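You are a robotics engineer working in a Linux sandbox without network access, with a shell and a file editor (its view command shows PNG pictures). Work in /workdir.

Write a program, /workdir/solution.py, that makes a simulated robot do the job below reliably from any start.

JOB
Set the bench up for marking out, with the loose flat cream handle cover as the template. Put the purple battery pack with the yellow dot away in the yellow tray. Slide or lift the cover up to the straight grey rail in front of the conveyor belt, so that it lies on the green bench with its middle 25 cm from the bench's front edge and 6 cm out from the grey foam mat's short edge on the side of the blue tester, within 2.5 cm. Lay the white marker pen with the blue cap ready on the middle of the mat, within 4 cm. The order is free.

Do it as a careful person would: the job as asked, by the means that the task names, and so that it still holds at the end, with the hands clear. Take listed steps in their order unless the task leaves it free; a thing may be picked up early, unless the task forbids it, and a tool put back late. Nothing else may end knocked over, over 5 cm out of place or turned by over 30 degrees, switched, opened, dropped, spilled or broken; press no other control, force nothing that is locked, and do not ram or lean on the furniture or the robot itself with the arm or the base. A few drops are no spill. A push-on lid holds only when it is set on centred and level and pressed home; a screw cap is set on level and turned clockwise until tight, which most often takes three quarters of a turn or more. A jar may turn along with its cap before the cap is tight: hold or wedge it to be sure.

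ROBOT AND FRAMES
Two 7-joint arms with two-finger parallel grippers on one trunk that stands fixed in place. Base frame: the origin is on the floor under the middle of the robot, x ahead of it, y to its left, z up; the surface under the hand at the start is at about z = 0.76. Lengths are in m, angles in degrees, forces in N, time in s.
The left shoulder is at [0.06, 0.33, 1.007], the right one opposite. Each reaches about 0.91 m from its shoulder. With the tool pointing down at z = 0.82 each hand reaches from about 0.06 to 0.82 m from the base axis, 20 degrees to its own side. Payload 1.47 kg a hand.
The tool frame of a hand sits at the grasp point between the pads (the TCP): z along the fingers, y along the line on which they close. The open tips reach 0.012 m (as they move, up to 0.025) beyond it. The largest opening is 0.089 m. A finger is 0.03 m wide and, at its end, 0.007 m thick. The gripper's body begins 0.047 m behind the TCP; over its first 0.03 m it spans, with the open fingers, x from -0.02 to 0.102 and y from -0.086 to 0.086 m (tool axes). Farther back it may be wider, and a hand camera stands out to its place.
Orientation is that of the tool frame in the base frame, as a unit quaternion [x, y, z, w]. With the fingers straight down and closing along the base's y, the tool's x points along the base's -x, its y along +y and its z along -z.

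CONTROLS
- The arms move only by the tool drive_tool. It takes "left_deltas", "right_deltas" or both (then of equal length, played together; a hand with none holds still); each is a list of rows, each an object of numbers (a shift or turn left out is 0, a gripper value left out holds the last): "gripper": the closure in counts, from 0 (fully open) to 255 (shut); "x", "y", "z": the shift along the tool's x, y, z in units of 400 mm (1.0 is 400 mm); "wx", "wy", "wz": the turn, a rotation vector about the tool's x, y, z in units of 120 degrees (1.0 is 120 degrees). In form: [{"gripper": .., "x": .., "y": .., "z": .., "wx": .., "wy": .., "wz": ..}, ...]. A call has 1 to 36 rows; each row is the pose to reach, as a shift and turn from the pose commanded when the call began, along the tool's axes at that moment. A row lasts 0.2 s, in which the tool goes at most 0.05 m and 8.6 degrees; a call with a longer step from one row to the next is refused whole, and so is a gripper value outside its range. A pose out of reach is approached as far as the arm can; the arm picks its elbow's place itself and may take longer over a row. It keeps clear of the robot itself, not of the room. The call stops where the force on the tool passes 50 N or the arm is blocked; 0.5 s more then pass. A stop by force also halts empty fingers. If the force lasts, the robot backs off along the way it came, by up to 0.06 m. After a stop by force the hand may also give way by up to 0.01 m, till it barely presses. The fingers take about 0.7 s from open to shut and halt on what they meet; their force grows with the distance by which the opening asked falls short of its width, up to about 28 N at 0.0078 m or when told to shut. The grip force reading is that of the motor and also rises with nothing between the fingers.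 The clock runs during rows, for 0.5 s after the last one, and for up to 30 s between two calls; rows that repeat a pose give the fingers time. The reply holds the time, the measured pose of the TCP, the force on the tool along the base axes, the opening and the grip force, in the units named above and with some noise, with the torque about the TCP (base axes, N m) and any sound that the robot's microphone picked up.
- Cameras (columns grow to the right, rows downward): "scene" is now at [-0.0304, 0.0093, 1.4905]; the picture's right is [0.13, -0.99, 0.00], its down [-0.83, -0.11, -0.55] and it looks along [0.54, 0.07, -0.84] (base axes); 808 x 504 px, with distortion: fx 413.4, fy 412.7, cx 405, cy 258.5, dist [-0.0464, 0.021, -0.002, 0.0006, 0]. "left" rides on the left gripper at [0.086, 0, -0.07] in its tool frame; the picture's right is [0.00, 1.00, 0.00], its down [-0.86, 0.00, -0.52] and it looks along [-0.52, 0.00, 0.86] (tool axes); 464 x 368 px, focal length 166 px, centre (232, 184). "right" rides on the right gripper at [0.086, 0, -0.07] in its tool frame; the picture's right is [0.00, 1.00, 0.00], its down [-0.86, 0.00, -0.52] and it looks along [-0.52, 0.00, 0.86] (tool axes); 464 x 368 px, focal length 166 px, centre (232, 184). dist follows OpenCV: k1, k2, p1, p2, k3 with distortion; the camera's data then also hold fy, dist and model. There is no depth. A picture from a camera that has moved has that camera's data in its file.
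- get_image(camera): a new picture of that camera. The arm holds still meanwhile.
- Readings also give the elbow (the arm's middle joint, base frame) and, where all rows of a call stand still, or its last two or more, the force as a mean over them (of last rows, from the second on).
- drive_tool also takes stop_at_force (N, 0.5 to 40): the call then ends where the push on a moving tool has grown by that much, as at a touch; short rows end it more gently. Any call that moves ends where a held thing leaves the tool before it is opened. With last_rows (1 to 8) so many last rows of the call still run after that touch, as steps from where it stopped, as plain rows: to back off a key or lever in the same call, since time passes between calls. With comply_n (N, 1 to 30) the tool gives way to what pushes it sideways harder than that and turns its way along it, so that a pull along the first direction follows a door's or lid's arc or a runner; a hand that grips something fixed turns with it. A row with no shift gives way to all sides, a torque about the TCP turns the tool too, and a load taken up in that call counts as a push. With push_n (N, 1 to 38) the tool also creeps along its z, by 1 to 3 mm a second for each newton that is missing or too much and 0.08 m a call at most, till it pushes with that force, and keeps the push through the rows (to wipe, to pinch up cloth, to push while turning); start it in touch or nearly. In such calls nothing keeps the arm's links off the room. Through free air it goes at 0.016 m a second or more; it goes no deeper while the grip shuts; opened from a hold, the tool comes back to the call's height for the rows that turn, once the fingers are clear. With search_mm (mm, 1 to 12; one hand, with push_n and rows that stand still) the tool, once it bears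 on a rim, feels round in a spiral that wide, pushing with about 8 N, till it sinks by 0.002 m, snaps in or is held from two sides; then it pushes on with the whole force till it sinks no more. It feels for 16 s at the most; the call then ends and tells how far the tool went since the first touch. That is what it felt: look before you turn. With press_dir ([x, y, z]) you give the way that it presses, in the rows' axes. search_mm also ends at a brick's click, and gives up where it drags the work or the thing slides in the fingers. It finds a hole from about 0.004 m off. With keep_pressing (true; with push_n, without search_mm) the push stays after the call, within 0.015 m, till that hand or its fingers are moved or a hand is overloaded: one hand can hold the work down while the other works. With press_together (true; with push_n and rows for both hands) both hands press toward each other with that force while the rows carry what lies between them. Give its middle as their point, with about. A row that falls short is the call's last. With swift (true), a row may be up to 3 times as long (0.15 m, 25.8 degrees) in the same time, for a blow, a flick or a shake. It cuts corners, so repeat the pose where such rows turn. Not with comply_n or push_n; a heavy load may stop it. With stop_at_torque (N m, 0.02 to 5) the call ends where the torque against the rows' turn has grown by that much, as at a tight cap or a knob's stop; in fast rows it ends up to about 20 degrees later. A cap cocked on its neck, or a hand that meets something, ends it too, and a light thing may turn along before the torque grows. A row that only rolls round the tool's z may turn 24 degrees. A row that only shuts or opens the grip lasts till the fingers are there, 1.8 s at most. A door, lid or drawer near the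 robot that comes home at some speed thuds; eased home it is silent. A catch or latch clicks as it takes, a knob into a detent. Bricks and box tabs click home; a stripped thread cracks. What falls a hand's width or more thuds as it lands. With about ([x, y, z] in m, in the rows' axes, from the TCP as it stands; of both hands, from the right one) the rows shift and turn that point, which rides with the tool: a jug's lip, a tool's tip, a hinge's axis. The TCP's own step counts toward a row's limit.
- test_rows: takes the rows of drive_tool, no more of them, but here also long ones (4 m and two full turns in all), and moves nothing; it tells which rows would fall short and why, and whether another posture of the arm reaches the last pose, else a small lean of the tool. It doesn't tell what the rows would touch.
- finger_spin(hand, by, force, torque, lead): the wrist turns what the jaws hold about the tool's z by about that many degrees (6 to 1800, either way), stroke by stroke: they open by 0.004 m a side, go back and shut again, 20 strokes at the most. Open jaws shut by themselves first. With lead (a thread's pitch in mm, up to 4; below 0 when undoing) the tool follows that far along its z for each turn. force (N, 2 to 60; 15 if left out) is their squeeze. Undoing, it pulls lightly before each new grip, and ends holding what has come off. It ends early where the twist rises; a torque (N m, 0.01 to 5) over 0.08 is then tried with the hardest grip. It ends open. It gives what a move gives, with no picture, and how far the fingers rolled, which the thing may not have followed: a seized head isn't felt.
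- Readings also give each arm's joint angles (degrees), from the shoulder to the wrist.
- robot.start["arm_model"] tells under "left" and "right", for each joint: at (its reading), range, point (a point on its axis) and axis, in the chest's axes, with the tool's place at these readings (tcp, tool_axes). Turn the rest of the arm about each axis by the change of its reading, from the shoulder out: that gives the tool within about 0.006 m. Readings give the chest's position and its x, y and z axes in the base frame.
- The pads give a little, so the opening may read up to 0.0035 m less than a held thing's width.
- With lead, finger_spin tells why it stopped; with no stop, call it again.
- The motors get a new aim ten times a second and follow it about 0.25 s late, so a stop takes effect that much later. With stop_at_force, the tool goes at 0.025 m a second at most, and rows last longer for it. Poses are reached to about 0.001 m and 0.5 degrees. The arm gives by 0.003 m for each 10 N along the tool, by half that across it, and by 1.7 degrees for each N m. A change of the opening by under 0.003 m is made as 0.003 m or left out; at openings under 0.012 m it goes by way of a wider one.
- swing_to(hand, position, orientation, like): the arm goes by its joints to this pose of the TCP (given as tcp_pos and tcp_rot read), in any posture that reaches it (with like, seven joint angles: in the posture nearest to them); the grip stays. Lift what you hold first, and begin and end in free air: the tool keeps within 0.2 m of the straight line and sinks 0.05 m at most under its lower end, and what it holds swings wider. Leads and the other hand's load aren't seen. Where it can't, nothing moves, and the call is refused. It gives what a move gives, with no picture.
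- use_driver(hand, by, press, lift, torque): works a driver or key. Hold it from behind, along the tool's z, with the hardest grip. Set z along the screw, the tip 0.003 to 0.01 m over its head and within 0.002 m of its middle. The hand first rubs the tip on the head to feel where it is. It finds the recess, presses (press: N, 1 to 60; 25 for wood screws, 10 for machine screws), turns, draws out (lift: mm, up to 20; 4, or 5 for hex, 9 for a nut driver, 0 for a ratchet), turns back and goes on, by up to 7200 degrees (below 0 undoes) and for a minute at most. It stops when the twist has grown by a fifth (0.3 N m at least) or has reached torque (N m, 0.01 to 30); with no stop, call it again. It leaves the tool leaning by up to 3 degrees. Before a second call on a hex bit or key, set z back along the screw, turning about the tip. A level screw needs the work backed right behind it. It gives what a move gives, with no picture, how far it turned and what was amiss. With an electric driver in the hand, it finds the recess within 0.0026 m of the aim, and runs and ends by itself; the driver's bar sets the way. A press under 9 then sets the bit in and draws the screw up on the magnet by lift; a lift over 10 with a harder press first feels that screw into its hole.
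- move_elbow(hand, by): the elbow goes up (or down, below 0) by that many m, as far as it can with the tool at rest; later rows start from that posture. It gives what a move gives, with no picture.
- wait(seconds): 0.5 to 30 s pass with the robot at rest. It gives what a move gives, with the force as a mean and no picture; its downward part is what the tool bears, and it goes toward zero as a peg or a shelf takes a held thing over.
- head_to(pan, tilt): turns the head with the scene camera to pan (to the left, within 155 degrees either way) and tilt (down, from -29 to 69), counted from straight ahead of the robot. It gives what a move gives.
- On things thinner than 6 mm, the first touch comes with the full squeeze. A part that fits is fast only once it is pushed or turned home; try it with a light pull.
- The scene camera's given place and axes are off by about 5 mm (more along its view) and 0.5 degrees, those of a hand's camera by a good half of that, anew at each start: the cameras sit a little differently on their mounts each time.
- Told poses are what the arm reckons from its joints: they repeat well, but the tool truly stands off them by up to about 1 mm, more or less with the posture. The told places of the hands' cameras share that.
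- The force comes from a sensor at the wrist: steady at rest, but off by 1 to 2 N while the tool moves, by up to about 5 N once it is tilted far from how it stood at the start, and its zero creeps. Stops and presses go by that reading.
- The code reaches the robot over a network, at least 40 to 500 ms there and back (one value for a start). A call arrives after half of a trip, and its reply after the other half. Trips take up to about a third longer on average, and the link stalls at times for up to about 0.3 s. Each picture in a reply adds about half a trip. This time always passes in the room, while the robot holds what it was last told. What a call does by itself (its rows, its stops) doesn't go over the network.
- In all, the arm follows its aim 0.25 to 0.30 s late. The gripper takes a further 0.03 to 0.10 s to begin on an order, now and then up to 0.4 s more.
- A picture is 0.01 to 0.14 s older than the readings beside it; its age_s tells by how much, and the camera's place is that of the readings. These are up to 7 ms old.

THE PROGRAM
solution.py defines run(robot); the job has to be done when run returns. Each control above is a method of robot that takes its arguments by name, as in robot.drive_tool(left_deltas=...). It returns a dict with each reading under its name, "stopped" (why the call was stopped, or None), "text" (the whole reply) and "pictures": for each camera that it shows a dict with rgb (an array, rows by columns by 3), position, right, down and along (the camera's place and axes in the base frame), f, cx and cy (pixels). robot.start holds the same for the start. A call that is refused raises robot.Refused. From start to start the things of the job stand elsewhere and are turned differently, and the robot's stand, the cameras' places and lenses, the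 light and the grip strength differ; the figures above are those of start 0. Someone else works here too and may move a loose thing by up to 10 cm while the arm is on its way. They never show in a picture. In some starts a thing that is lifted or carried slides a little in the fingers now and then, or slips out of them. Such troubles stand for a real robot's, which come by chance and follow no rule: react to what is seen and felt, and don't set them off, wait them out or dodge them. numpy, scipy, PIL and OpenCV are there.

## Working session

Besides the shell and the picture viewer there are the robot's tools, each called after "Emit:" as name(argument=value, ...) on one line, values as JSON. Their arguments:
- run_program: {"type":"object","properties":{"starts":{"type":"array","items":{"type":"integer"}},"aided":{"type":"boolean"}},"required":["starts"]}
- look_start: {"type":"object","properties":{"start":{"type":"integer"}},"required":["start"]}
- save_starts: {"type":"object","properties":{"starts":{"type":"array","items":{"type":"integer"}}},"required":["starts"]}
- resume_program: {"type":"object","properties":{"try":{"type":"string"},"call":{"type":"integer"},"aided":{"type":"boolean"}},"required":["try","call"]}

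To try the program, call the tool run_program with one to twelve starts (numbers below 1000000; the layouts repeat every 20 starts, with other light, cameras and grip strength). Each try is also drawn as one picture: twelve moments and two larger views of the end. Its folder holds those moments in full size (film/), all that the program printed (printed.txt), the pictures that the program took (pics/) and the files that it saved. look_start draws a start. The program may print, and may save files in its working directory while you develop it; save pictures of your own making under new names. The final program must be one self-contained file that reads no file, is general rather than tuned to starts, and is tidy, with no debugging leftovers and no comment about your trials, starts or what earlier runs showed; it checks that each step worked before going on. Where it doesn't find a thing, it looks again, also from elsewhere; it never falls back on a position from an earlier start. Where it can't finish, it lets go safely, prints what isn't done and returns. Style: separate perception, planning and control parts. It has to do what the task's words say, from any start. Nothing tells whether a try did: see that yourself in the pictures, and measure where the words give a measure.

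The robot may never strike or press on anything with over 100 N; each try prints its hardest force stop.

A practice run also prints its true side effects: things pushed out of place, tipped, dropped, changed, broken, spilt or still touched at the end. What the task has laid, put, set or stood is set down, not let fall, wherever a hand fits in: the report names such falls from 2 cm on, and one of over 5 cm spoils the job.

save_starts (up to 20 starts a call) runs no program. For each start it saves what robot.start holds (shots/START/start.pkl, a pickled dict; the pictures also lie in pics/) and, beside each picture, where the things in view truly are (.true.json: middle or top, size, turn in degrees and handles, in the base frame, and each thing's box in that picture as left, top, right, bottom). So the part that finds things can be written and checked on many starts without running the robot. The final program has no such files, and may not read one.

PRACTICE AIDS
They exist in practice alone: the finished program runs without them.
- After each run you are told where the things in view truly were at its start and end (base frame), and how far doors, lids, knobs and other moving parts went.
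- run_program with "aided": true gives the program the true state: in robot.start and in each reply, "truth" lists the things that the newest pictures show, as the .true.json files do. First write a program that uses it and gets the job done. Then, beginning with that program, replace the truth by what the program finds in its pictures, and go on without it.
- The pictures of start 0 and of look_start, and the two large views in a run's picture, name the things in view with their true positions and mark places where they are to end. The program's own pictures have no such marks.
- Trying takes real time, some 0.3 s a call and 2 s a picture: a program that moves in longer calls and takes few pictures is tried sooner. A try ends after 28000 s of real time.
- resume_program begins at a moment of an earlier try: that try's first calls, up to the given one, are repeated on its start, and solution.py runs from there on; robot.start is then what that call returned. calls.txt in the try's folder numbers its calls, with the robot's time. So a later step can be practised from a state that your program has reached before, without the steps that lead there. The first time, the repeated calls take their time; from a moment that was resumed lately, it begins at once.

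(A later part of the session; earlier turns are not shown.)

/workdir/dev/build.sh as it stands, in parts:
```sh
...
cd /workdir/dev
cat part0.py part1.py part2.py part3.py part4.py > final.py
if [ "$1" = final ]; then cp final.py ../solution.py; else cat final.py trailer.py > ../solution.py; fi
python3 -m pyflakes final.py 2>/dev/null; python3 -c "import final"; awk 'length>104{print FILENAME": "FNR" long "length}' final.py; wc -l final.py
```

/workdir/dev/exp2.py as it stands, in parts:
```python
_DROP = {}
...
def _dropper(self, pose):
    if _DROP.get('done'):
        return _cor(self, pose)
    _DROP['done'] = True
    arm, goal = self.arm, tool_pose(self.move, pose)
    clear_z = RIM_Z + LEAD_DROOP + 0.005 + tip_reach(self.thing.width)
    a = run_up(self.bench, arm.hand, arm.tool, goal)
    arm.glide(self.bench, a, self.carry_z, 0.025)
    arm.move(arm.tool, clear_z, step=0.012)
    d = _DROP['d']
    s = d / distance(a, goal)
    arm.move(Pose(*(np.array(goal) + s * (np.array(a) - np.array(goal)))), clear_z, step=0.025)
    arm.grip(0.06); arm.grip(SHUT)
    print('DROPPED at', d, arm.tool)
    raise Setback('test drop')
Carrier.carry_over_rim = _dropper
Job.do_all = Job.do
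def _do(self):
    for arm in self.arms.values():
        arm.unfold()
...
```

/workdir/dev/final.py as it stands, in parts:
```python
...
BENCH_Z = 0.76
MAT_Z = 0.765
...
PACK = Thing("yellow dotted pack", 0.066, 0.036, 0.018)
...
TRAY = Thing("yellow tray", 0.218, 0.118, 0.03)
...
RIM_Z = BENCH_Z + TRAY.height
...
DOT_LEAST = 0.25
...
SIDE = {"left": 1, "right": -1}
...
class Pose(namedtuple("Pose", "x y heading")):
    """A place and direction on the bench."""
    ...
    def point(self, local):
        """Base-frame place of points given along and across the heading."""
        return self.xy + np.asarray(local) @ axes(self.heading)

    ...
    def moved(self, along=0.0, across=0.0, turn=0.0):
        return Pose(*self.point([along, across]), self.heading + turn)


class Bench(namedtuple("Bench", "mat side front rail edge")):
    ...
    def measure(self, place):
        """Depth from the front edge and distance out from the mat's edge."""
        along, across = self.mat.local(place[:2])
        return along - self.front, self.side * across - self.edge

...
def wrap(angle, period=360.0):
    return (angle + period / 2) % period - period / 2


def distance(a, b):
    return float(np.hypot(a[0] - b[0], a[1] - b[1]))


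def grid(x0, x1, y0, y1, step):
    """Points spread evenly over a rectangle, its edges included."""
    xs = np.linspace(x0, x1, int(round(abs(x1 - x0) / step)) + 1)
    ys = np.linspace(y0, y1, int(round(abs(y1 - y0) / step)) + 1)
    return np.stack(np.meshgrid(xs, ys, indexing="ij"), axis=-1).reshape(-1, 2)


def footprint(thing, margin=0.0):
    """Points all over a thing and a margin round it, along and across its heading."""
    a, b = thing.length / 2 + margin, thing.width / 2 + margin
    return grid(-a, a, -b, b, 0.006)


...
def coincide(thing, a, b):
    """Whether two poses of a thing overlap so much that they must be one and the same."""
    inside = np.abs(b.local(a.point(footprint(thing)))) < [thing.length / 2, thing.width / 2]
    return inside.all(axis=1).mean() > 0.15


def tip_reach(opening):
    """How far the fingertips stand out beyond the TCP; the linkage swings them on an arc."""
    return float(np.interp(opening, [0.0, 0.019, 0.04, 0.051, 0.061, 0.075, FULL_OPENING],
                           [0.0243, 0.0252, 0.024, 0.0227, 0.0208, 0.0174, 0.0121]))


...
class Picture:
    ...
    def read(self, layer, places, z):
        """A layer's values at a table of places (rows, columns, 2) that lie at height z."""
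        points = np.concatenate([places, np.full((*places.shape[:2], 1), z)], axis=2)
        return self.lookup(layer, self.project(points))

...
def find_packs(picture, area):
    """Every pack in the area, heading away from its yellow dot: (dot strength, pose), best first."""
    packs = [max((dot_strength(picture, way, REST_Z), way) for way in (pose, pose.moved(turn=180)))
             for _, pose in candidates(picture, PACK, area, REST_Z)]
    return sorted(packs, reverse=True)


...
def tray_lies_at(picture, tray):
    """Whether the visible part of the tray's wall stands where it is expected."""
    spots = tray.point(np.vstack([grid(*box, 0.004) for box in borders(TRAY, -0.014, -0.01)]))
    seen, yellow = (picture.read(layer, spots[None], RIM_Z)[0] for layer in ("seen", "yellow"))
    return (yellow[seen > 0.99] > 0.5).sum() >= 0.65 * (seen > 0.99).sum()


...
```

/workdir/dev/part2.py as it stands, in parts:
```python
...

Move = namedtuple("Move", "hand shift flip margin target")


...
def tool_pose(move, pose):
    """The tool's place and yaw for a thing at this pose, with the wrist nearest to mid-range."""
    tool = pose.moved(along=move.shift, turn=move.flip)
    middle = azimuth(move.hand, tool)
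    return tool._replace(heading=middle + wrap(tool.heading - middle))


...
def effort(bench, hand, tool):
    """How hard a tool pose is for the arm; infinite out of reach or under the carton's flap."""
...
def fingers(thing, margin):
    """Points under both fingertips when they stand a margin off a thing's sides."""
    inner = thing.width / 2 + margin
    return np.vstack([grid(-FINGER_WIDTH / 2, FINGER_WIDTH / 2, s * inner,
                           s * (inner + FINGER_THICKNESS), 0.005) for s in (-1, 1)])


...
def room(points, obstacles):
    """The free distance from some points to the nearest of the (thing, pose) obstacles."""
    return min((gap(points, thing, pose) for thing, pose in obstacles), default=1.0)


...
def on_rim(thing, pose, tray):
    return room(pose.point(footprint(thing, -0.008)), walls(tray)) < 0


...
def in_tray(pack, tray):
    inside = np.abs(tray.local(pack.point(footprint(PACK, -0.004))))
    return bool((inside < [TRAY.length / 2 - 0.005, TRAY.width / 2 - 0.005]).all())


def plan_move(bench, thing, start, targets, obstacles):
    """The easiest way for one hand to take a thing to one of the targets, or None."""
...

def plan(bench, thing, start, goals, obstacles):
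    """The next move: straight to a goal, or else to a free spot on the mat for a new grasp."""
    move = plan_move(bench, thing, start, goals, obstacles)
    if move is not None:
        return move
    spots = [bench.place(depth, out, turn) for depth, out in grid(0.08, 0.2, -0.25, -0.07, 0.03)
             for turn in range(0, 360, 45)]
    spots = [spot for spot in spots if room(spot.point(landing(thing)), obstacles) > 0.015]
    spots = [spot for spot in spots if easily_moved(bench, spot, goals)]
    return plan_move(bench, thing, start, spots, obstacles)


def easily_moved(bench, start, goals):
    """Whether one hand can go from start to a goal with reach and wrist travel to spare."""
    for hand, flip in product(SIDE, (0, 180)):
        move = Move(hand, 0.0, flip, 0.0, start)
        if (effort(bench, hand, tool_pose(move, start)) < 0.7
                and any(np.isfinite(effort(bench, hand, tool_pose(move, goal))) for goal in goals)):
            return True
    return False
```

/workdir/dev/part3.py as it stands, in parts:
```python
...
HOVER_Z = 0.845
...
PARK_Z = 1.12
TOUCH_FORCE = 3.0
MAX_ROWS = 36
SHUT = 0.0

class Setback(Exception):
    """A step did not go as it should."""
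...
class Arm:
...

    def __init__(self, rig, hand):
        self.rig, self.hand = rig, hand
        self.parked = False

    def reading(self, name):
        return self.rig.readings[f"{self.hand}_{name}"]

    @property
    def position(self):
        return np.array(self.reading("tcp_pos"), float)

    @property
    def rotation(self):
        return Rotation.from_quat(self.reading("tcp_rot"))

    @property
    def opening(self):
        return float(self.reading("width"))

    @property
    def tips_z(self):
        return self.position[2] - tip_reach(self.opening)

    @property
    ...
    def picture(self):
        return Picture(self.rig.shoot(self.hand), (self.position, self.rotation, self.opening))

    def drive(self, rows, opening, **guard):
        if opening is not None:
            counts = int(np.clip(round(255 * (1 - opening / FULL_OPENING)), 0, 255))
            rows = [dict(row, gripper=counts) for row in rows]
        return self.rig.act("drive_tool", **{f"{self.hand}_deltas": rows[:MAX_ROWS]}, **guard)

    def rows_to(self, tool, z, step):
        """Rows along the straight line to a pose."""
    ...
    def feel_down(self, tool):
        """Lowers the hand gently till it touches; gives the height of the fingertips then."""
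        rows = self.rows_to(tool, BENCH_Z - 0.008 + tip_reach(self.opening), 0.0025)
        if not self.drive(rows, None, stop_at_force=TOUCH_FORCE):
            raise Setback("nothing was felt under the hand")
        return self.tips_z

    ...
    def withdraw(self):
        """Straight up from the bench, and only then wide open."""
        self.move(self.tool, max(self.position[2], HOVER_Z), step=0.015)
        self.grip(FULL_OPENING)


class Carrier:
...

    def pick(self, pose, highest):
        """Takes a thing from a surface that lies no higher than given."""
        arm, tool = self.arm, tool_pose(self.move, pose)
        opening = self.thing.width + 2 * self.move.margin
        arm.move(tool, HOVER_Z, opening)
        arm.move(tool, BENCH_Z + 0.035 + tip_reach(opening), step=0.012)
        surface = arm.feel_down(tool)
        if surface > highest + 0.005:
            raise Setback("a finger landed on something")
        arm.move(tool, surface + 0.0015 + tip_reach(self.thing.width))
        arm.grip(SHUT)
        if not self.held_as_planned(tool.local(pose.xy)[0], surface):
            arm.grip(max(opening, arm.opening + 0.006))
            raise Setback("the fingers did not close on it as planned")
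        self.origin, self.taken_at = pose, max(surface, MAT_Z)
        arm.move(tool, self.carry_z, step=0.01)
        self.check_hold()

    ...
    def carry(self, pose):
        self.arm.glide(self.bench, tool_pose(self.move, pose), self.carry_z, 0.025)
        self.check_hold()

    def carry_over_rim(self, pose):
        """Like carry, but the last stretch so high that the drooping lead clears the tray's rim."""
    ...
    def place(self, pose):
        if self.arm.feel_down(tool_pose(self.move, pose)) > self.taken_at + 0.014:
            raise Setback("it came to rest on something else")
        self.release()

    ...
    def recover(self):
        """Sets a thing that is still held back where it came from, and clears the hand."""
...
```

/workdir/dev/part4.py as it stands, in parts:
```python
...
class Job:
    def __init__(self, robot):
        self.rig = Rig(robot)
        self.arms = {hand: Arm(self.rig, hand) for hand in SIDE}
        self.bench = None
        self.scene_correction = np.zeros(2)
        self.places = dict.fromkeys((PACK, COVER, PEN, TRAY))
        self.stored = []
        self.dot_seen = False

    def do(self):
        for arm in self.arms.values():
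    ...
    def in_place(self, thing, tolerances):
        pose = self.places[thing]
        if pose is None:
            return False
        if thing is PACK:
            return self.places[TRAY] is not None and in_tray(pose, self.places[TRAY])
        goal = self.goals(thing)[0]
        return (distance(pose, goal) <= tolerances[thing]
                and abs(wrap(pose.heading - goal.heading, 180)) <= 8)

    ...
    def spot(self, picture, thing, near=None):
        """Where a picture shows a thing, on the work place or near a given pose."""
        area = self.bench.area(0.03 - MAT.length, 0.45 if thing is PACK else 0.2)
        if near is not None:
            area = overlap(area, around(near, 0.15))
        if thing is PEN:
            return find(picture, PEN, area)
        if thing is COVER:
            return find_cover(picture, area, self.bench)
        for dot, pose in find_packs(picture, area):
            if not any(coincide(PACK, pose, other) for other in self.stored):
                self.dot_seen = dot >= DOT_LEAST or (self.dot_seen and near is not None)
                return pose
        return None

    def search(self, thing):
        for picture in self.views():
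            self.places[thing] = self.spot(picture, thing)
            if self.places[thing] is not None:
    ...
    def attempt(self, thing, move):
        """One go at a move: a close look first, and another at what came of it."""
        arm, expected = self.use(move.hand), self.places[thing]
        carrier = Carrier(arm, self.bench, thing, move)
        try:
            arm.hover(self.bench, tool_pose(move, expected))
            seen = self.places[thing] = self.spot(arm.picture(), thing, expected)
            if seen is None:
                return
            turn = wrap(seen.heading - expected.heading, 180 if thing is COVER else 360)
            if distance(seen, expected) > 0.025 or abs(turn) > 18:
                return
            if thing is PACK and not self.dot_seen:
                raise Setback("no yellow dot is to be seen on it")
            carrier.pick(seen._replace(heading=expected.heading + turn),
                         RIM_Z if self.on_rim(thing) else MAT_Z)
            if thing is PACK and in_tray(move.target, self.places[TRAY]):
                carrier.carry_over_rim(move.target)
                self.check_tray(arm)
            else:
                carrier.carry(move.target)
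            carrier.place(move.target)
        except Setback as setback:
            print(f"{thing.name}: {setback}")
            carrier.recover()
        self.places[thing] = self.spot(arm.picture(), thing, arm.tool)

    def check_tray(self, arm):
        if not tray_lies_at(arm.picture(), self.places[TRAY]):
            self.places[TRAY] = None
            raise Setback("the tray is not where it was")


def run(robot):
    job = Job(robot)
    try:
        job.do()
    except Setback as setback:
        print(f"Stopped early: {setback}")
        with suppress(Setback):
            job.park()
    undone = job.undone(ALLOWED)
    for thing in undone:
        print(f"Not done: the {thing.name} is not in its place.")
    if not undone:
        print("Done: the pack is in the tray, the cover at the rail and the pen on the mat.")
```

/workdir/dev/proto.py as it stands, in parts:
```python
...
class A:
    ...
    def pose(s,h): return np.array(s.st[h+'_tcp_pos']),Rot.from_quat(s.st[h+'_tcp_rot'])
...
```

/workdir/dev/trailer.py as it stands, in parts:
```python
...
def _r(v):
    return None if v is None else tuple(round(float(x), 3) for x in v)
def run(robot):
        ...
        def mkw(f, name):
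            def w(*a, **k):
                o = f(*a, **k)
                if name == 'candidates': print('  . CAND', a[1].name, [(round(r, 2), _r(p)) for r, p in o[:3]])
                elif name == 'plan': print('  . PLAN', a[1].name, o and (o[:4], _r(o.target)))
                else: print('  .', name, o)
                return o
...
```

```bash
cd /workdir/dev; python3 - <<'EOF'
def sub(f, a, b):
    s = open(f).read(); assert s.count(a) == 1, (f, a, s.count(a)); open(f, 'w').write(s.replace(a, b))

sub('part2.py', '''Move = namedtuple("Move", "hand shift flip margin target")
''', '''Move = namedtuple("Move", "hand shift flip margin target slide", defaults=[False])
''')
sub('part2.py', '''def plan(bench, thing, start, goals, obstacles):
    """The next move: straight to a goal, or else to a free spot on the mat for a new grasp."""
    move = plan_move(bench, thing, start, goals, obstacles)
    if move is not None:
        return move
    spots =''', '''def plan(bench, thing, start, goals, obstacles):
    """The next move: straight to a goal if that can be done, or else one that prepares for it."""
    return (plan_move(bench, thing, start, goals, obstacles)
            or plan_regrasp(bench, thing, start, goals, obstacles)
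            or (plan_slide(bench, start, obstacles) if thing is PACK else None))


def plan_slide(bench, start, obstacles):
    """A short slide that makes room for the fingers beside a hemmed-in pack, or None."""
    def finger_room(spot):
        return min(room(spot.point(fingers(PACK, 0.009)), obstacles), 0.008) - distance(spot, start) / 10

    spots = [start.moved(*offset) for offset in grid(-0.03, 0.03, -0.03, 0.03, 0.005)]
    spots = [spot for spot in spots if bench.measure(spot)[0] > 0.03
             and room(spot.point(footprint(PACK)), obstacles) > -0.002]
    target = max([start, *spots], key=finger_room)
    moves = [Move(hand, 0.0, flip, 0.0, target, True) for hand, flip in product(SIDE, (0, 180))]
    cost, move = min((effort(bench, move.hand, tool_pose(move, start)), move) for move in moves)
    return move if np.isfinite(cost) and distance(start, target) > 0.001 else None


def plan_regrasp(bench, thing, start, goals, obstacles):
    """A move to a free spot on the mat from which a goal is easily reached, or None."""
    spots =''')

sub('part3.py', '''TOUCH_FORCE = 3.0
''', '''TOUCH_FORCE = 3.0
SLIDE_FORCE = 4.0
''')
sub('part3.py', '''    def pick(self, pose, highest):''', '''    def slide(self, pose):
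        """Draws the thing over to the target with the shut fingertips pressed lightly on its top."""
        arm, tool = self.arm, tool_pose(self.move, pose)
        arm.move(tool, HOVER_Z, SHUT)
        if arm.feel_down(tool) < BENCH_Z + self.thing.height / 2:
            raise Setback("the fingertips missed its top")
        end = Pose(*self.move.target.xy, tool.heading)
        arm.drive(arm.rows_to(end, arm.position[2], 0.004), None, push_n=SLIDE_FORCE)
        arm.withdraw()

    def pick(self, pose, highest):''')
sub('part3.py', '''    @property
    def carry_z(self):''', '''    @property
    def unreleased(self):
        """Whether the thing was lifted and has not been set down since."""
        return self.origin is not None

    @property
    def carry_z(self):''')
sub('part3.py', '''    @property
    def holding(self):
        return self.origin is not None and self.arm.opening > self.thing.height / 2

    @property
    def unreleased(self):
        """Whether the thing was lifted and has not been set down since."""
        return self.origin is not None
''', '''    @property
    def lifted(self):
        """Whether the thing was taken up and has not been set down since."""
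        return self.origin is not None

    @property
    def holding(self):
        return self.lifted and self.arm.opening > self.thing.height / 2
''')

sub('part4.py', '''        self.dot_seen = False

''', '''        self.fallen = set()
        self.dot_seen = False

''')
sub('part4.py', '''        if pose is None:
            return False
        if thing is PACK:
            return self''', '''        if pose is None or thing in self.fallen:
            return False
        if thing is PACK:
            return self''')
sub('part4.py', '''        for dot, pose in find_packs(picture, area):
            if not any(coincide(PACK, pose, other) for other in self.stored):
                self.dot_seen = dot >= DOT_LEAST or (self.dot_seen and near is not None)
                return pose
        return None
''', '''        for dot, pose in find_packs(picture, area):
            if any(coincide(PACK, pose, other) for other in self.stored):
                continue
            if dot < DOT_LEAST and near is not None:
                return pose._replace(heading=near.heading + wrap(pose.heading - near.heading, 180))
            self.dot_seen = dot >= DOT_LEAST
            return pose
        return None
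''')
sub('part4.py', '''            if thing is PACK and not self.dot_seen:
                raise Setback("no yellow dot is to be seen on it")
            carrier.pick(seen._replace(heading=expected.heading + turn),
                         RIM_Z if self.on_rim(thing) else MAT_Z)
            if thing is PACK and in_tray(move.target, self.places[TRAY]):
                carrier.carry_over_rim(move.target)
                self.check_tray(arm)
            else:
                carrier.carry(move.target)
            carrier.place(move.target)
        except Setback as setback:
            print(f"{thing.name}: {setback}")
            carrier.recover()
        self.places[thing] = self.spot(arm.picture(), thing, arm.tool)

    def check_tray(self, arm):
        if not tray_lies_at(arm.picture(), self.places[TRAY]):
            self.places[TRAY] = None
            raise Setback("the tray is not where it was")
''', '''            self.handle(carrier, seen._replace(heading=expected.heading + turn))
        except Setback as setback:
            print(f"{thing.name}: {setback}")
            carrier.recover()
            if carrier.lifted:
                self.fallen.add(thing)
        self.places[thing] = self.spot(arm.picture(), thing, arm.tool.moved(turn=move.flip))

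    def handle(self, carrier, pose):
        thing, target = carrier.thing, carrier.move.target
        if thing is PACK and not self.dot_seen and PACK not in self.fallen:
            raise Setback("no yellow dot is to be seen on it")
        if carrier.move.slide:
            carrier.slide(pose)
            return
        carrier.pick(pose, RIM_Z if self.on_rim(thing) else MAT_Z)
        if thing is PACK and in_tray(target, self.places[TRAY]):
            carrier.carry_over_rim(target)
            if not tray_lies_at(carrier.arm.picture(), self.places[TRAY]):
                self.places[TRAY] = None
                raise Setback("the tray is not where it was")
        else:
            carrier.carry(target)
        carrier.place(target)
        self.fallen.discard(thing)
''')
sub('part4.py', '''is not in its place.")''', '''has not been set down in its place.")''')

sub('trailer.py', "o and (o[:4], _r(o.target))", "o and (o[:4], _r(o.target), o.slide)")
sub('exp2.py', '''    d = _DROP['d']
    s = d / distance(a, goal)
    arm.move(Pose(*(np.array(goal) + s * (np.array(a) - np.array(goal)))), clear_z, step=0.025)
''', '''    d = _DROP['d']
    if isinstance(d, tuple):
        arm.move(goal, clear_z, step=0.025)
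        spot = tool_pose(self.move, pose.moved(*d))
        arm.move(spot, clear_z, step=0.025)
        arm.move(spot, RIM_Z + 0.002 + tip_reach(0.036), step=0.01)
    else:
        s = d / distance(a, goal)
        arm.move(Pose(*(np.array(goal) + s * (np.array(a) - np.array(goal)))), clear_z, step=0.025)
''')
EOF
./build.sh; (cat final.py trailer.py; echo "DROPS={7.4:0.0,-5.2:(-0.05,0,0),2.8:0.075,3.3:(-0.066,0,0),-13.2:0.045,-10.9:0.1}"; cat exp2.py) > ../solution.py; python3 -c "import sys; sys.path.insert(0,'/workdir'); import solution"
```

```text
final.py: 618 long 105
1167 final.py
```

Emit:
run_program(starts=[0,1,2,16,4,7])

```text
start 0: the program ran to its end; ended at 146 s after 80 calls; force stops 0; side effects: returned pack was dropped, not set down; yellow dotted pack was let fall 6 cm into its place; picture: runs/012_start0/film.png
truly, at the start (base frame, m): yellow dotted pack middle [0.418, 0.097, 0.774], turned -16.0 degrees; returns tray top [0.487, -0.242, 0.762], turned -176.0 degrees; handle cover middle [0.47, 0.325, 0.771], turned -90.0 degrees; rail right of the mat top [0.645, -0.035, 0.76], turned -90.0 degrees; marker pen middle [0.601, 0.13, 0.774], turned 152.0 degrees; foam mat top [0.52, 0.19, 0.765], turned -90.0 degrees; right flap of the carton of battery packs middle [0.522, 0.464, 0.922], turned to 170.1 degrees (shut 0.0, open 170.0); backing paper middle [0.523, -0.058, 0.761], its own corners [[0.507, -0.069, 0.76], [0.523, -0.077, 0.76], [0.537, -0.048, 0.768], [0.522, -0.039, 0.763]], 100% lying open; returns tray middle [0.487, -0.242, 0.775], turned -176.0 degrees; red dotted pack middle [0.442, -0.269, 0.773], turned -93.0 degrees; backing paper middle [0.554, -0.073, 0.761], its own corners [[0.54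, -0.068, 0.76], [0.549, -0.087, 0.76], [0.566, -0.077, 0.767], [0.559, -0.059, 0.76]], 100% lying open; backing paper middle [0.554, -0.038, 0.761], its own corners [[0.556, -0.023, 0.76], [0.538, -0.036, 0.76], [0.552, -0.052, 0.767], [0.569, -0.041, 0.76]], 100% lying open; tester power switch middle [0.573, -0.343, 0.807], turned to -0.0 degrees (shut 0.0, open 24.0); battery pack middle [0.495, 0.429, 0.769], turned -117.0 degrees; battery pack middle [0.542, 0.438, 0.793], turned 170.0 degrees; battery pack middle [0.506, 0.554, 0.885], turned -78.0 degrees
truly, at the end (base frame, m): yellow dotted pack middle [0.534, -0.227, 0.773], turned 95.0 degrees; returns tray top [0.487, -0.242, 0.762], turned -176.0 degrees; handle cover middle [0.47, 0.325, 0.771], turned -90.0 degrees; rail right of the mat top [0.645, -0.035, 0.76], turned -90.0 degrees; marker pen middle [0.601, 0.13, 0.774], turned 152.0 degrees; foam mat top [0.52, 0.19, 0.765], turned -90.0 degrees; near flap of the carton of battery packs middle [0.333, 0.631, 0.963], turned to 92.0 degrees (shut 0.0, open 120.0); right flap of the carton of battery packs middle [0.522, 0.464, 0.922], turned to 170.1 degrees (shut 0.0, open 170.0); battery pack middle [0.506, 0.554, 0.885], turned -78.0 degrees; battery pack middle [0.54, 0.591, 0.886], turned 123.0 degrees; battery pack middle [0.458, 0.593, 0.855], turned 60.0 degrees; battery pack middle [0.401, 0.652, 0.874], turned 31.0 degrees; battery pack middle [0.371, 0.602, 0.851], turned 87.0 degrees; battery pack middle [0.57, 0.558, 0.874], turned -67.0 degrees; battery pack middle [0.436, 0.584, 0.837], turned 38.0 degrees; battery pack middle [0.596, 0.589, 0.894], turned -2.0 degrees
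truly, parts that move: right flap of the carton of battery packs turns from 0 (shut) to 170 (open) degrees: 170.1 at the start, 170.1 to 170.1 on the way, 170.1 at the end; tester power switch turns from 0 (shut) to 24 (open) degrees: -0 at the start, -0 to -0 on the way, -0 at the end; near flap of the carton of battery packs turns from 0 (shut) to 120 (open) degrees: 92 at the start, 92 to 92 on the way, 92 at the end; test button slides from 0 (shut) to 4 (open) mm: -0 at the start, -0 to -0 on the way, -0 at the end; charger power switch turns from 0 (shut) to 24 (open) degrees: -0 at the start, -0 to -0 on the way, -0 at the end; gauge vane turns from 0 (shut) to 360 (open) degrees: 0 at the start, 0 to 0 on the way, 0 at the end

start 1: the program ran to its end; ended at 212 s after 107 calls; force stops 0; side effects: returns tray was pushed out of place; picture: runs/012_start1/film.png
truly, at the start (base frame, m): yellow dotted pack middle [0.368, 0.218, 0.774], turned 162.0 degrees; returns tray top [0.481, -0.209, 0.762], turned -144.0 degrees; handle cover middle [0.434, 0.317, 0.771], turned -90.0 degrees; rail right of the mat top [0.595, 0.015, 0.76], turned -90.0 degrees; marker pen middle [0.516, 0.161, 0.774], turned 53.0 degrees; foam mat top [0.47, 0.24, 0.765], turned -90.0 degrees; right flap of the carton of battery packs middle [0.472, 0.514, 0.922], turned to 170.1 degrees (shut 0.0, open 170.0); battery plug middle [0.534, 0.592, 0.903], turned 56.0 degrees; battery pack middle [0.492, 0.488, 0.793], turned 170.0 degrees; backing paper middle [0.473, -0.008, 0.761], its own corners [[0.457, -0.019, 0.76], [0.473, -0.027, 0.76], [0.487, 0.002, 0.768], [0.472, 0.011, 0.763]], 100% lying open; backing paper middle [0.504, -0.022, 0.761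], its own corners [[0.49, -0.018, 0.76], [0.499, -0.036, 0.76], [0.516, -0.027, 0.767], [0.509, -0.008, 0.76]], 100% lying open; battery pack middle [0.456, 0.604, 0.885], turned -78.0 degrees; backing paper middle [0.504, 0.012, 0.761], its own corners [[0.506, 0.027, 0.76], [0.488, 0.014, 0.76], [0.502, -0.002, 0.767], [0.519, 0.01, 0.76]], 100% lying open; battery pack middle [0.52, 0.608, 0.874], turned -67.0 degrees; battery pack middle [0.445, 0.479, 0.769], turned -117.0 degrees; battery pack middle [0.558, 0.516, 0.787], turned -108.0 degrees
truly, at the end (base frame, m): yellow dotted pack middle [0.45, -0.027, 0.773], turned 154.0 degrees; returns tray top [0.437, -0.075, 0.762], turned -117.0 degrees; handle cover middle [0.434, 0.317, 0.771], turned -90.0 degrees; rail right of the mat top [0.595, 0.015, 0.76], turned -90.0 degrees; marker pen middle [0.516, 0.161, 0.774], turned 53.0 degrees; foam mat top [0.47, 0.24, 0.765], turned -90.0 degrees; right flap of the carton of battery packs middle [0.472, 0.514, 0.922], turned to 170.1 degrees (shut 0.0, open 170.0); battery pack middle [0.456, 0.604, 0.885], turned -78.0 degrees; near flap of the carton of battery packs middle [0.283, 0.682, 0.963], turned to 92.0 degrees (shut 0.0, open 120.0); battery pack middle [0.49, 0.641, 0.886], turned 123.0 degrees; battery pack middle [0.52, 0.608, 0.874], turned -67.0 degrees; battery pack middle [0.546, 0.64, 0.894], turned -2.0 degrees; battery pack middle [0.408, 0.644, 0.855], turned 60.0 degrees; gauge vane middle [0.475, -0.7, 0.894], turned to 0.0 degrees (shut 0.0, open 360.0); battery pack middle [0.385, 0.634, 0.837], turned 38.0 degrees; battery pack middle [0.458, 0.668, 0.854], turned 74.0 degrees
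truly, parts that move: right flap of the carton of battery packs turns from 0 (shut) to 170 (open) degrees: 170.1 at the start, 170.1 to 170.1 on the way, 170.1 at the end; gauge vane turns from 0 (shut) to 360 (open) degrees: 0 at the start, 0 to 0 on the way, 0 at the end; near flap of the carton of battery packs turns from 0 (shut) to 120 (open) degrees: 92 at the start, 92 to 92 on the way, 92 at the end; charger power switch turns from 0 (shut) to 24 (open) degrees: -0 at the start, -0 to -0 on the way, -0 at the end; test button slides from 0 (shut) to 4 (open) mm: -0 at the start, -0 to -0 on the way, -0 at the end; tester power switch turns from 0 (shut) to 24 (open) degrees: -0 at the start, -0 to -0 on the way, -0 at the end

start 2: the program ran to its end; ended at 129 s after 67 calls; force stops 0; side effects: none; picture: runs/012_start2/film.png
truly, at the start (base frame, m): yellow dotted pack middle [0.46, 0.078, 0.774], turned 171.0 degrees; returns tray top [0.547, -0.209, 0.762], turned -151.0 degrees; handle cover middle [0.433, 0.16, 0.771], turned -90.0 degrees; rail right of the mat top [0.645, 0.015, 0.76], turned -90.0 degrees; marker pen middle [0.436, 0.315, 0.774], turned -133.0 degrees; foam mat top [0.52, 0.24, 0.765], turned -90.0 degrees; returns tray middle [0.547, -0.209, 0.775], turned -151.0 degrees; red dotted pack middle [0.517, -0.252, 0.773], turned -68.0 degrees; backing paper middle [0.523, -0.008, 0.761], its own corners [[0.507, -0.019, 0.76], [0.523, -0.027, 0.76], [0.537, 0.002, 0.768], [0.522, 0.011, 0.763]], 100% lying open; tester power switch middle [0.573, -0.293, 0.807], turned to -0.0 degrees (shut 0.0, open 24.0); backing paper middle [0.554, -0.023, 0.761], its own corners [[0.54, -0.018, 0.76], [0.549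, -0.037, 0.76], [0.566, -0.027, 0.767], [0.559, -0.009, 0.76]], 100% lying open; backing paper middle [0.554, 0.012, 0.761], its own corners [[0.556, 0.027, 0.76], [0.538, 0.014, 0.76], [0.552, -0.002, 0.767], [0.569, 0.009, 0.76]], 100% lying open; right flap of the carton of battery packs middle [0.522, 0.514, 0.922], turned to 170.1 degrees (shut 0.0, open 170.0); test button middle [0.576, -0.375, 0.809], slid to -0.0 (shut 0.0, open 0.004); battery pack middle [0.495, 0.479, 0.769], turned -117.0 degrees; battery pack middle [0.542, 0.488, 0.793], turned 170.0 degrees
truly, at the end (base frame, m): yellow dotted pack middle [0.584, -0.177, 0.773], turned 119.0 degrees; returns tray top [0.547, -0.209, 0.762], turned -151.0 degrees; handle cover middle [0.433, 0.16, 0.771], turned -90.0 degrees; rail right of the mat top [0.645, 0.015, 0.76], turned -90.0 degrees; marker pen middle [0.436, 0.315, 0.774], turned -133.0 degrees; foam mat top [0.52, 0.24, 0.765], turned -90.0 degrees; right flap of the carton of battery packs middle [0.522, 0.514, 0.922], turned to 170.1 degrees (shut 0.0, open 170.0); near flap of the carton of battery packs middle [0.333, 0.681, 0.963], turned to 92.0 degrees (shut 0.0, open 120.0); battery pack middle [0.506, 0.604, 0.885], turned -78.0 degrees; battery pack middle [0.54, 0.641, 0.886], turned 123.0 degrees; battery pack middle [0.458, 0.643, 0.855], turned 60.0 degrees; battery pack middle [0.57, 0.608, 0.874], turned -67.0 degrees; battery pack middle [0.371, 0.652, 0.851], turned 87.0 degrees; battery pack middle [0.436, 0.634, 0.837], turned 38.0 degrees; battery pack middle [0.401, 0.702, 0.874], turned 31.0 degrees; battery pack middle [0.596, 0.639, 0.894], turned -2.0 degrees
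truly, parts that move: tester power switch turns from 0 (shut) to 24 (open) degrees: -0 at the start, -0 to -0 on the way, -0 at the end; right flap of the carton of battery packs turns from 0 (shut) to 170 (open) degrees: 170.1 at the start, 170.1 to 170.1 on the way, 170.1 at the end; test button slides from 0 (shut) to 4 (open) mm: -0 at the start, -0 to -0 on the way, -0 at the end; near flap of the carton of battery packs turns from 0 (shut) to 120 (open) degrees: 92 at the start, 92 to 92 on the way, 92 at the end; gauge vane turns from 0 (shut) to 360 (open) degrees: 0 at the start, 0 to 0 on the way, 0 at the end; charger power switch turns from 0 (shut) to 24 (open) degrees: -0 at the start, -0 to -0 on the way, -0 at the end

start 16: the program ran to its end; ended at 115 s after 70 calls; force stops 0; side effects: none; picture: runs/012_start16/film.png
truly, at the start (base frame, m): yellow dotted pack middle [0.361, 0.138, 0.774], turned 35.0 degrees; returns tray top [0.468, -0.258, 0.762], turned -111.0 degrees; handle cover middle [0.508, 0.08, 0.771], turned -90.0 degrees; rail right of the mat top [0.595, -0.035, 0.76], turned -90.0 degrees; marker pen middle [0.444, 0.307, 0.774], turned -64.0 degrees; foam mat top [0.47, 0.19, 0.765], turned -90.0 degrees; right flap of the carton of battery packs middle [0.472, 0.464, 0.922], turned to 170.1 degrees (shut 0.0, open 170.0); tester power switch middle [0.523, -0.343, 0.807], turned to -0.0 degrees (shut 0.0, open 24.0); plug of the red dotted pack middle [0.506, -0.22, 0.766], turned -10.0 degrees; returns tray middle [0.468, -0.258, 0.775], turned -111.0 degrees; red dotted pack middle [0.473, -0.31, 0.773], turned -28.0 degrees; backing paper middle [0.504, -0.073, 0.761], its own corners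 [[0.49, -0.068, 0.76], [0.499, -0.087, 0.76], [0.516, -0.077, 0.767], [0.509, -0.059, 0.76]], 100% lying open; test button middle [0.526, -0.425, 0.809], slid to -0.0 (shut 0.0, open 0.004); backing paper middle [0.504, -0.038, 0.761], its own corners [[0.506, -0.023, 0.76], [0.488, -0.036, 0.76], [0.502, -0.052, 0.767], [0.519, -0.041, 0.76]], 100% lying open; backing paper middle [0.473, -0.058, 0.761], its own corners [[0.457, -0.069, 0.76], [0.473, -0.077, 0.76], [0.487, -0.048, 0.768], [0.472, -0.039, 0.763]], 100% lying open; battery pack middle [0.492, 0.438, 0.793], turned 170.0 degrees
truly, at the end (base frame, m): yellow dotted pack middle [0.476, -0.208, 0.773], turned 159.0 degrees; returns tray top [0.468, -0.258, 0.762], turned -111.0 degrees; handle cover middle [0.508, 0.08, 0.771], turned -90.0 degrees; rail right of the mat top [0.595, -0.035, 0.76], turned -90.0 degrees; marker pen middle [0.444, 0.307, 0.774], turned -64.0 degrees; foam mat top [0.47, 0.19, 0.765], turned -90.0 degrees; right flap of the carton of battery packs middle [0.472, 0.464, 0.922], turned to 170.1 degrees (shut 0.0, open 170.0); battery pack middle [0.456, 0.554, 0.885], turned -78.0 degrees; near flap of the carton of battery packs middle [0.283, 0.631, 0.963], turned to 92.0 degrees (shut 0.0, open 120.0); battery plug middle [0.413, 0.603, 0.881], turned 70.0 degrees; battery pack middle [0.49, 0.591, 0.886], turned 123.0 degrees; battery pack middle [0.52, 0.558, 0.874], turned -67.0 degrees; battery plug middle [0.37, 0.583, 0.865], turned 112.0 degrees; battery pack middle [0.546, 0.589, 0.894], turned -2.0 degrees; battery pack middle [0.408, 0.593, 0.855], turned 60.0 degrees; battery pack middle [0.458, 0.618, 0.854], turned 74.0 degrees
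truly, parts that move: right flap of the carton of battery packs turns from 0 (shut) to 170 (open) degrees: 170.1 at the start, 170.1 to 170.1 on the way, 170.1 at the end; tester power switch turns from 0 (shut) to 24 (open) degrees: -0 at the start, -0 to -0 on the way, -0 at the end; test button slides from 0 (shut) to 4 (open) mm: -0 at the start, -0 to -0 on the way, -0 at the end; near flap of the carton of battery packs turns from 0 (shut) to 120 (open) degrees: 92 at the start, 92 to 92 on the way, 92 at the end

start 4: the program ran to its end; ended at 116 s after 61 calls; force stops 0; side effects: none; picture: runs/012_start4/film.png
truly, at the start (base frame, m): yellow dotted pack middle [0.433, -0.018, 0.774], turned 167.0 degrees; returns tray top [0.462, -0.284, 0.762], turned -87.0 degrees; handle cover middle [0.599, 0.082, 0.771], turned -90.0 degrees; rail right of the mat top [0.645, -0.085, 0.76], turned -90.0 degrees; marker pen middle [0.532, 0.284, 0.774], turned -178.0 degrees; foam mat top [0.52, 0.14, 0.765], turned -90.0 degrees; right flap of the carton of battery packs middle [0.522, 0.414, 0.922], turned to 170.1 degrees (shut 0.0, open 170.0); battery pack middle [0.542, 0.388, 0.793], turned 170.0 degrees; battery pack middle [0.495, 0.379, 0.769], turned -117.0 degrees; battery pack middle [0.498, 0.426, 0.788], turned -90.0 degrees; battery pack middle [0.506, 0.504, 0.885], turned -78.0 degrees; battery pack middle [0.529, 0.418, 0.769], turned 82.0 degrees; returns tray middle [0.462, -0.284, 0.775], turned -87.0 degrees; backing paper middle [0.523, -0.108, 0.761], its own corners [[0.507, -0.119, 0.76], [0.523, -0.127, 0.76], [0.537, -0.098, 0.768], [0.522, -0.089, 0.763]], 100% lying open; battery pack middle [0.609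, 0.416, 0.787], turned -108.0 degrees; backing paper middle [0.554, -0.123, 0.761], its own corners [[0.54, -0.118, 0.76], [0.549, -0.137, 0.76], [0.566, -0.127, 0.767], [0.559, -0.109, 0.76]], 100% lying open
truly, at the end (base frame, m): yellow dotted pack middle [0.45, -0.233, 0.776], turned -177.0 degrees; returns tray top [0.462, -0.284, 0.762], turned -87.0 degrees; handle cover middle [0.599, 0.082, 0.771], turned -90.0 degrees; rail right of the mat top [0.645, -0.085, 0.76], turned -90.0 degrees; marker pen middle [0.532, 0.284, 0.774], turned -178.0 degrees; foam mat top [0.52, 0.14, 0.765], turned -90.0 degrees; near flap of the carton of battery packs middle [0.333, 0.581, 0.963], turned to 92.0 degrees (shut 0.0, open 120.0); right flap of the carton of battery packs middle [0.522, 0.414, 0.922], turned to 170.1 degrees (shut 0.0, open 170.0); battery pack middle [0.506, 0.504, 0.885], turned -78.0 degrees; battery pack middle [0.54, 0.541, 0.886], turned 123.0 degrees; battery pack middle [0.401, 0.602, 0.874], turned 31.0 degrees; battery pack middle [0.458, 0.543, 0.855], turned 60.0 degrees; battery pack middle [0.371, 0.552, 0.851], turned 87.0 degrees; battery pack middle [0.474, 0.602, 0.867], turned -178.0 degrees; battery pack middle [0.372, 0.523, 0.84], turned -79.0 degrees; battery pack middle [0.436, 0.534, 0.837], turned 38.0 degrees
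truly, parts that move: right flap of the carton of battery packs turns from 0 (shut) to 170 (open) degrees: 170.1 at the start, 170.1 to 170.1 on the way, 170.1 at the end; tester power switch turns from 0 (shut) to 24 (open) degrees: -0 at the start, -0 to -0 on the way, -0 at the end; near flap of the carton of battery packs turns from 0 (shut) to 120 (open) degrees: 92 at the start, 92 to 92 on the way, 92 at the end; test button slides from 0 (shut) to 4 (open) mm: -0 at the start, -0 to -0 on the way, -0 at the end

start 7: the program ran to its end; ended at 116 s after 70 calls; force stops 0; side effects: none; picture: runs/012_start7/film.png
truly, at the start (base frame, m): yellow dotted pack middle [0.385, 0.2, 0.774], turned -31.0 degrees; returns tray top [0.456, -0.28, 0.762], turned -129.0 degrees; handle cover middle [0.554, 0.072, 0.771], turned -90.0 degrees; rail right of the mat top [0.595, -0.035, 0.76], turned -90.0 degrees; marker pen middle [0.587, 0.191, 0.774], turned 106.0 degrees; foam mat top [0.47, 0.19, 0.765], turned -90.0 degrees; backing paper middle [0.504, -0.073, 0.761], its own corners [[0.49, -0.068, 0.76], [0.499, -0.087, 0.76], [0.516, -0.077, 0.767], [0.509, -0.059, 0.76]], 100% lying open; right flap of the carton of battery packs middle [0.472, 0.464, 0.922], turned to 170.1 degrees (shut 0.0, open 170.0); backing paper middle [0.504, -0.038, 0.761], its own corners [[0.506, -0.023, 0.76], [0.488, -0.036, 0.76], [0.502, -0.052, 0.767], [0.519, -0.041, 0.76]], 100% lying open; backing paper middle [0.473, -0.058, 0.761], its own corners [[0.457, -0.069, 0.76], [0.473, -0.077, 0.76], [0.487, -0.048, 0.768], [0.472, -0.039, 0.763]], 100% lying open; tester power switch middle [0.523, -0.343, 0.807], turned to -0.0 degrees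 (shut 0.0, open 24.0); returns tray middle [0.456, -0.28, 0.775], turned -129.0 degrees; battery pack middle [0.492, 0.438, 0.793], turned 170.0 degrees; red dotted pack middle [0.444, -0.331, 0.773], turned -46.0 degrees; battery pack middle [0.445, 0.429, 0.769], turned -117.0 degrees; battery pack middle [0.448, 0.476, 0.788], turned -90.0 degrees
truly, at the end (base frame, m): yellow dotted pack middle [0.478, -0.239, 0.773], turned 141.0 degrees; returns tray top [0.457, -0.281, 0.762], turned -129.0 degrees; handle cover middle [0.554, 0.072, 0.771], turned -90.0 degrees; rail right of the mat top [0.595, -0.035, 0.76], turned -90.0 degrees; marker pen middle [0.587, 0.191, 0.774], turned 106.0 degrees; foam mat top [0.47, 0.19, 0.765], turned -90.0 degrees; right flap of the carton of battery packs middle [0.472, 0.464, 0.922], turned to 170.1 degrees (shut 0.0, open 170.0); battery pack middle [0.456, 0.554, 0.885], turned -78.0 degrees; near flap of the carton of battery packs middle [0.283, 0.631, 0.963], turned to 92.0 degrees (shut 0.0, open 120.0); battery pack middle [0.49, 0.591, 0.886], turned 123.0 degrees; battery pack middle [0.52, 0.558, 0.874], turned -67.0 degrees; battery pack middle [0.546, 0.589, 0.894], turned -2.0 degrees; battery pack middle [0.408, 0.593, 0.855], turned 60.0 degrees; battery pack middle [0.458, 0.618, 0.854], turned 74.0 degrees; battery pack middle [0.424, 0.652, 0.867], turned -178.0 degrees; battery pack middle [0.386, 0.584, 0.837], turned 38.0 degrees
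truly, parts that move: right flap of the carton of battery packs turns from 0 (shut) to 170 (open) degrees: 170.1 at the start, 170.1 to 170.1 on the way, 170.1 at the end; tester power switch turns from 0 (shut) to 24 (open) degrees: -0 at the start, -0 to -0 on the way, -0 at the end; test button slides from 0 (shut) to 4 (open) mm: -0 at the start, -0 to -0 on the way, -0 at the end; near flap of the carton of battery packs turns from 0 (shut) to 120 (open) degrees: 92 at the start, 92 to 92 on the way, 92 at the end
```

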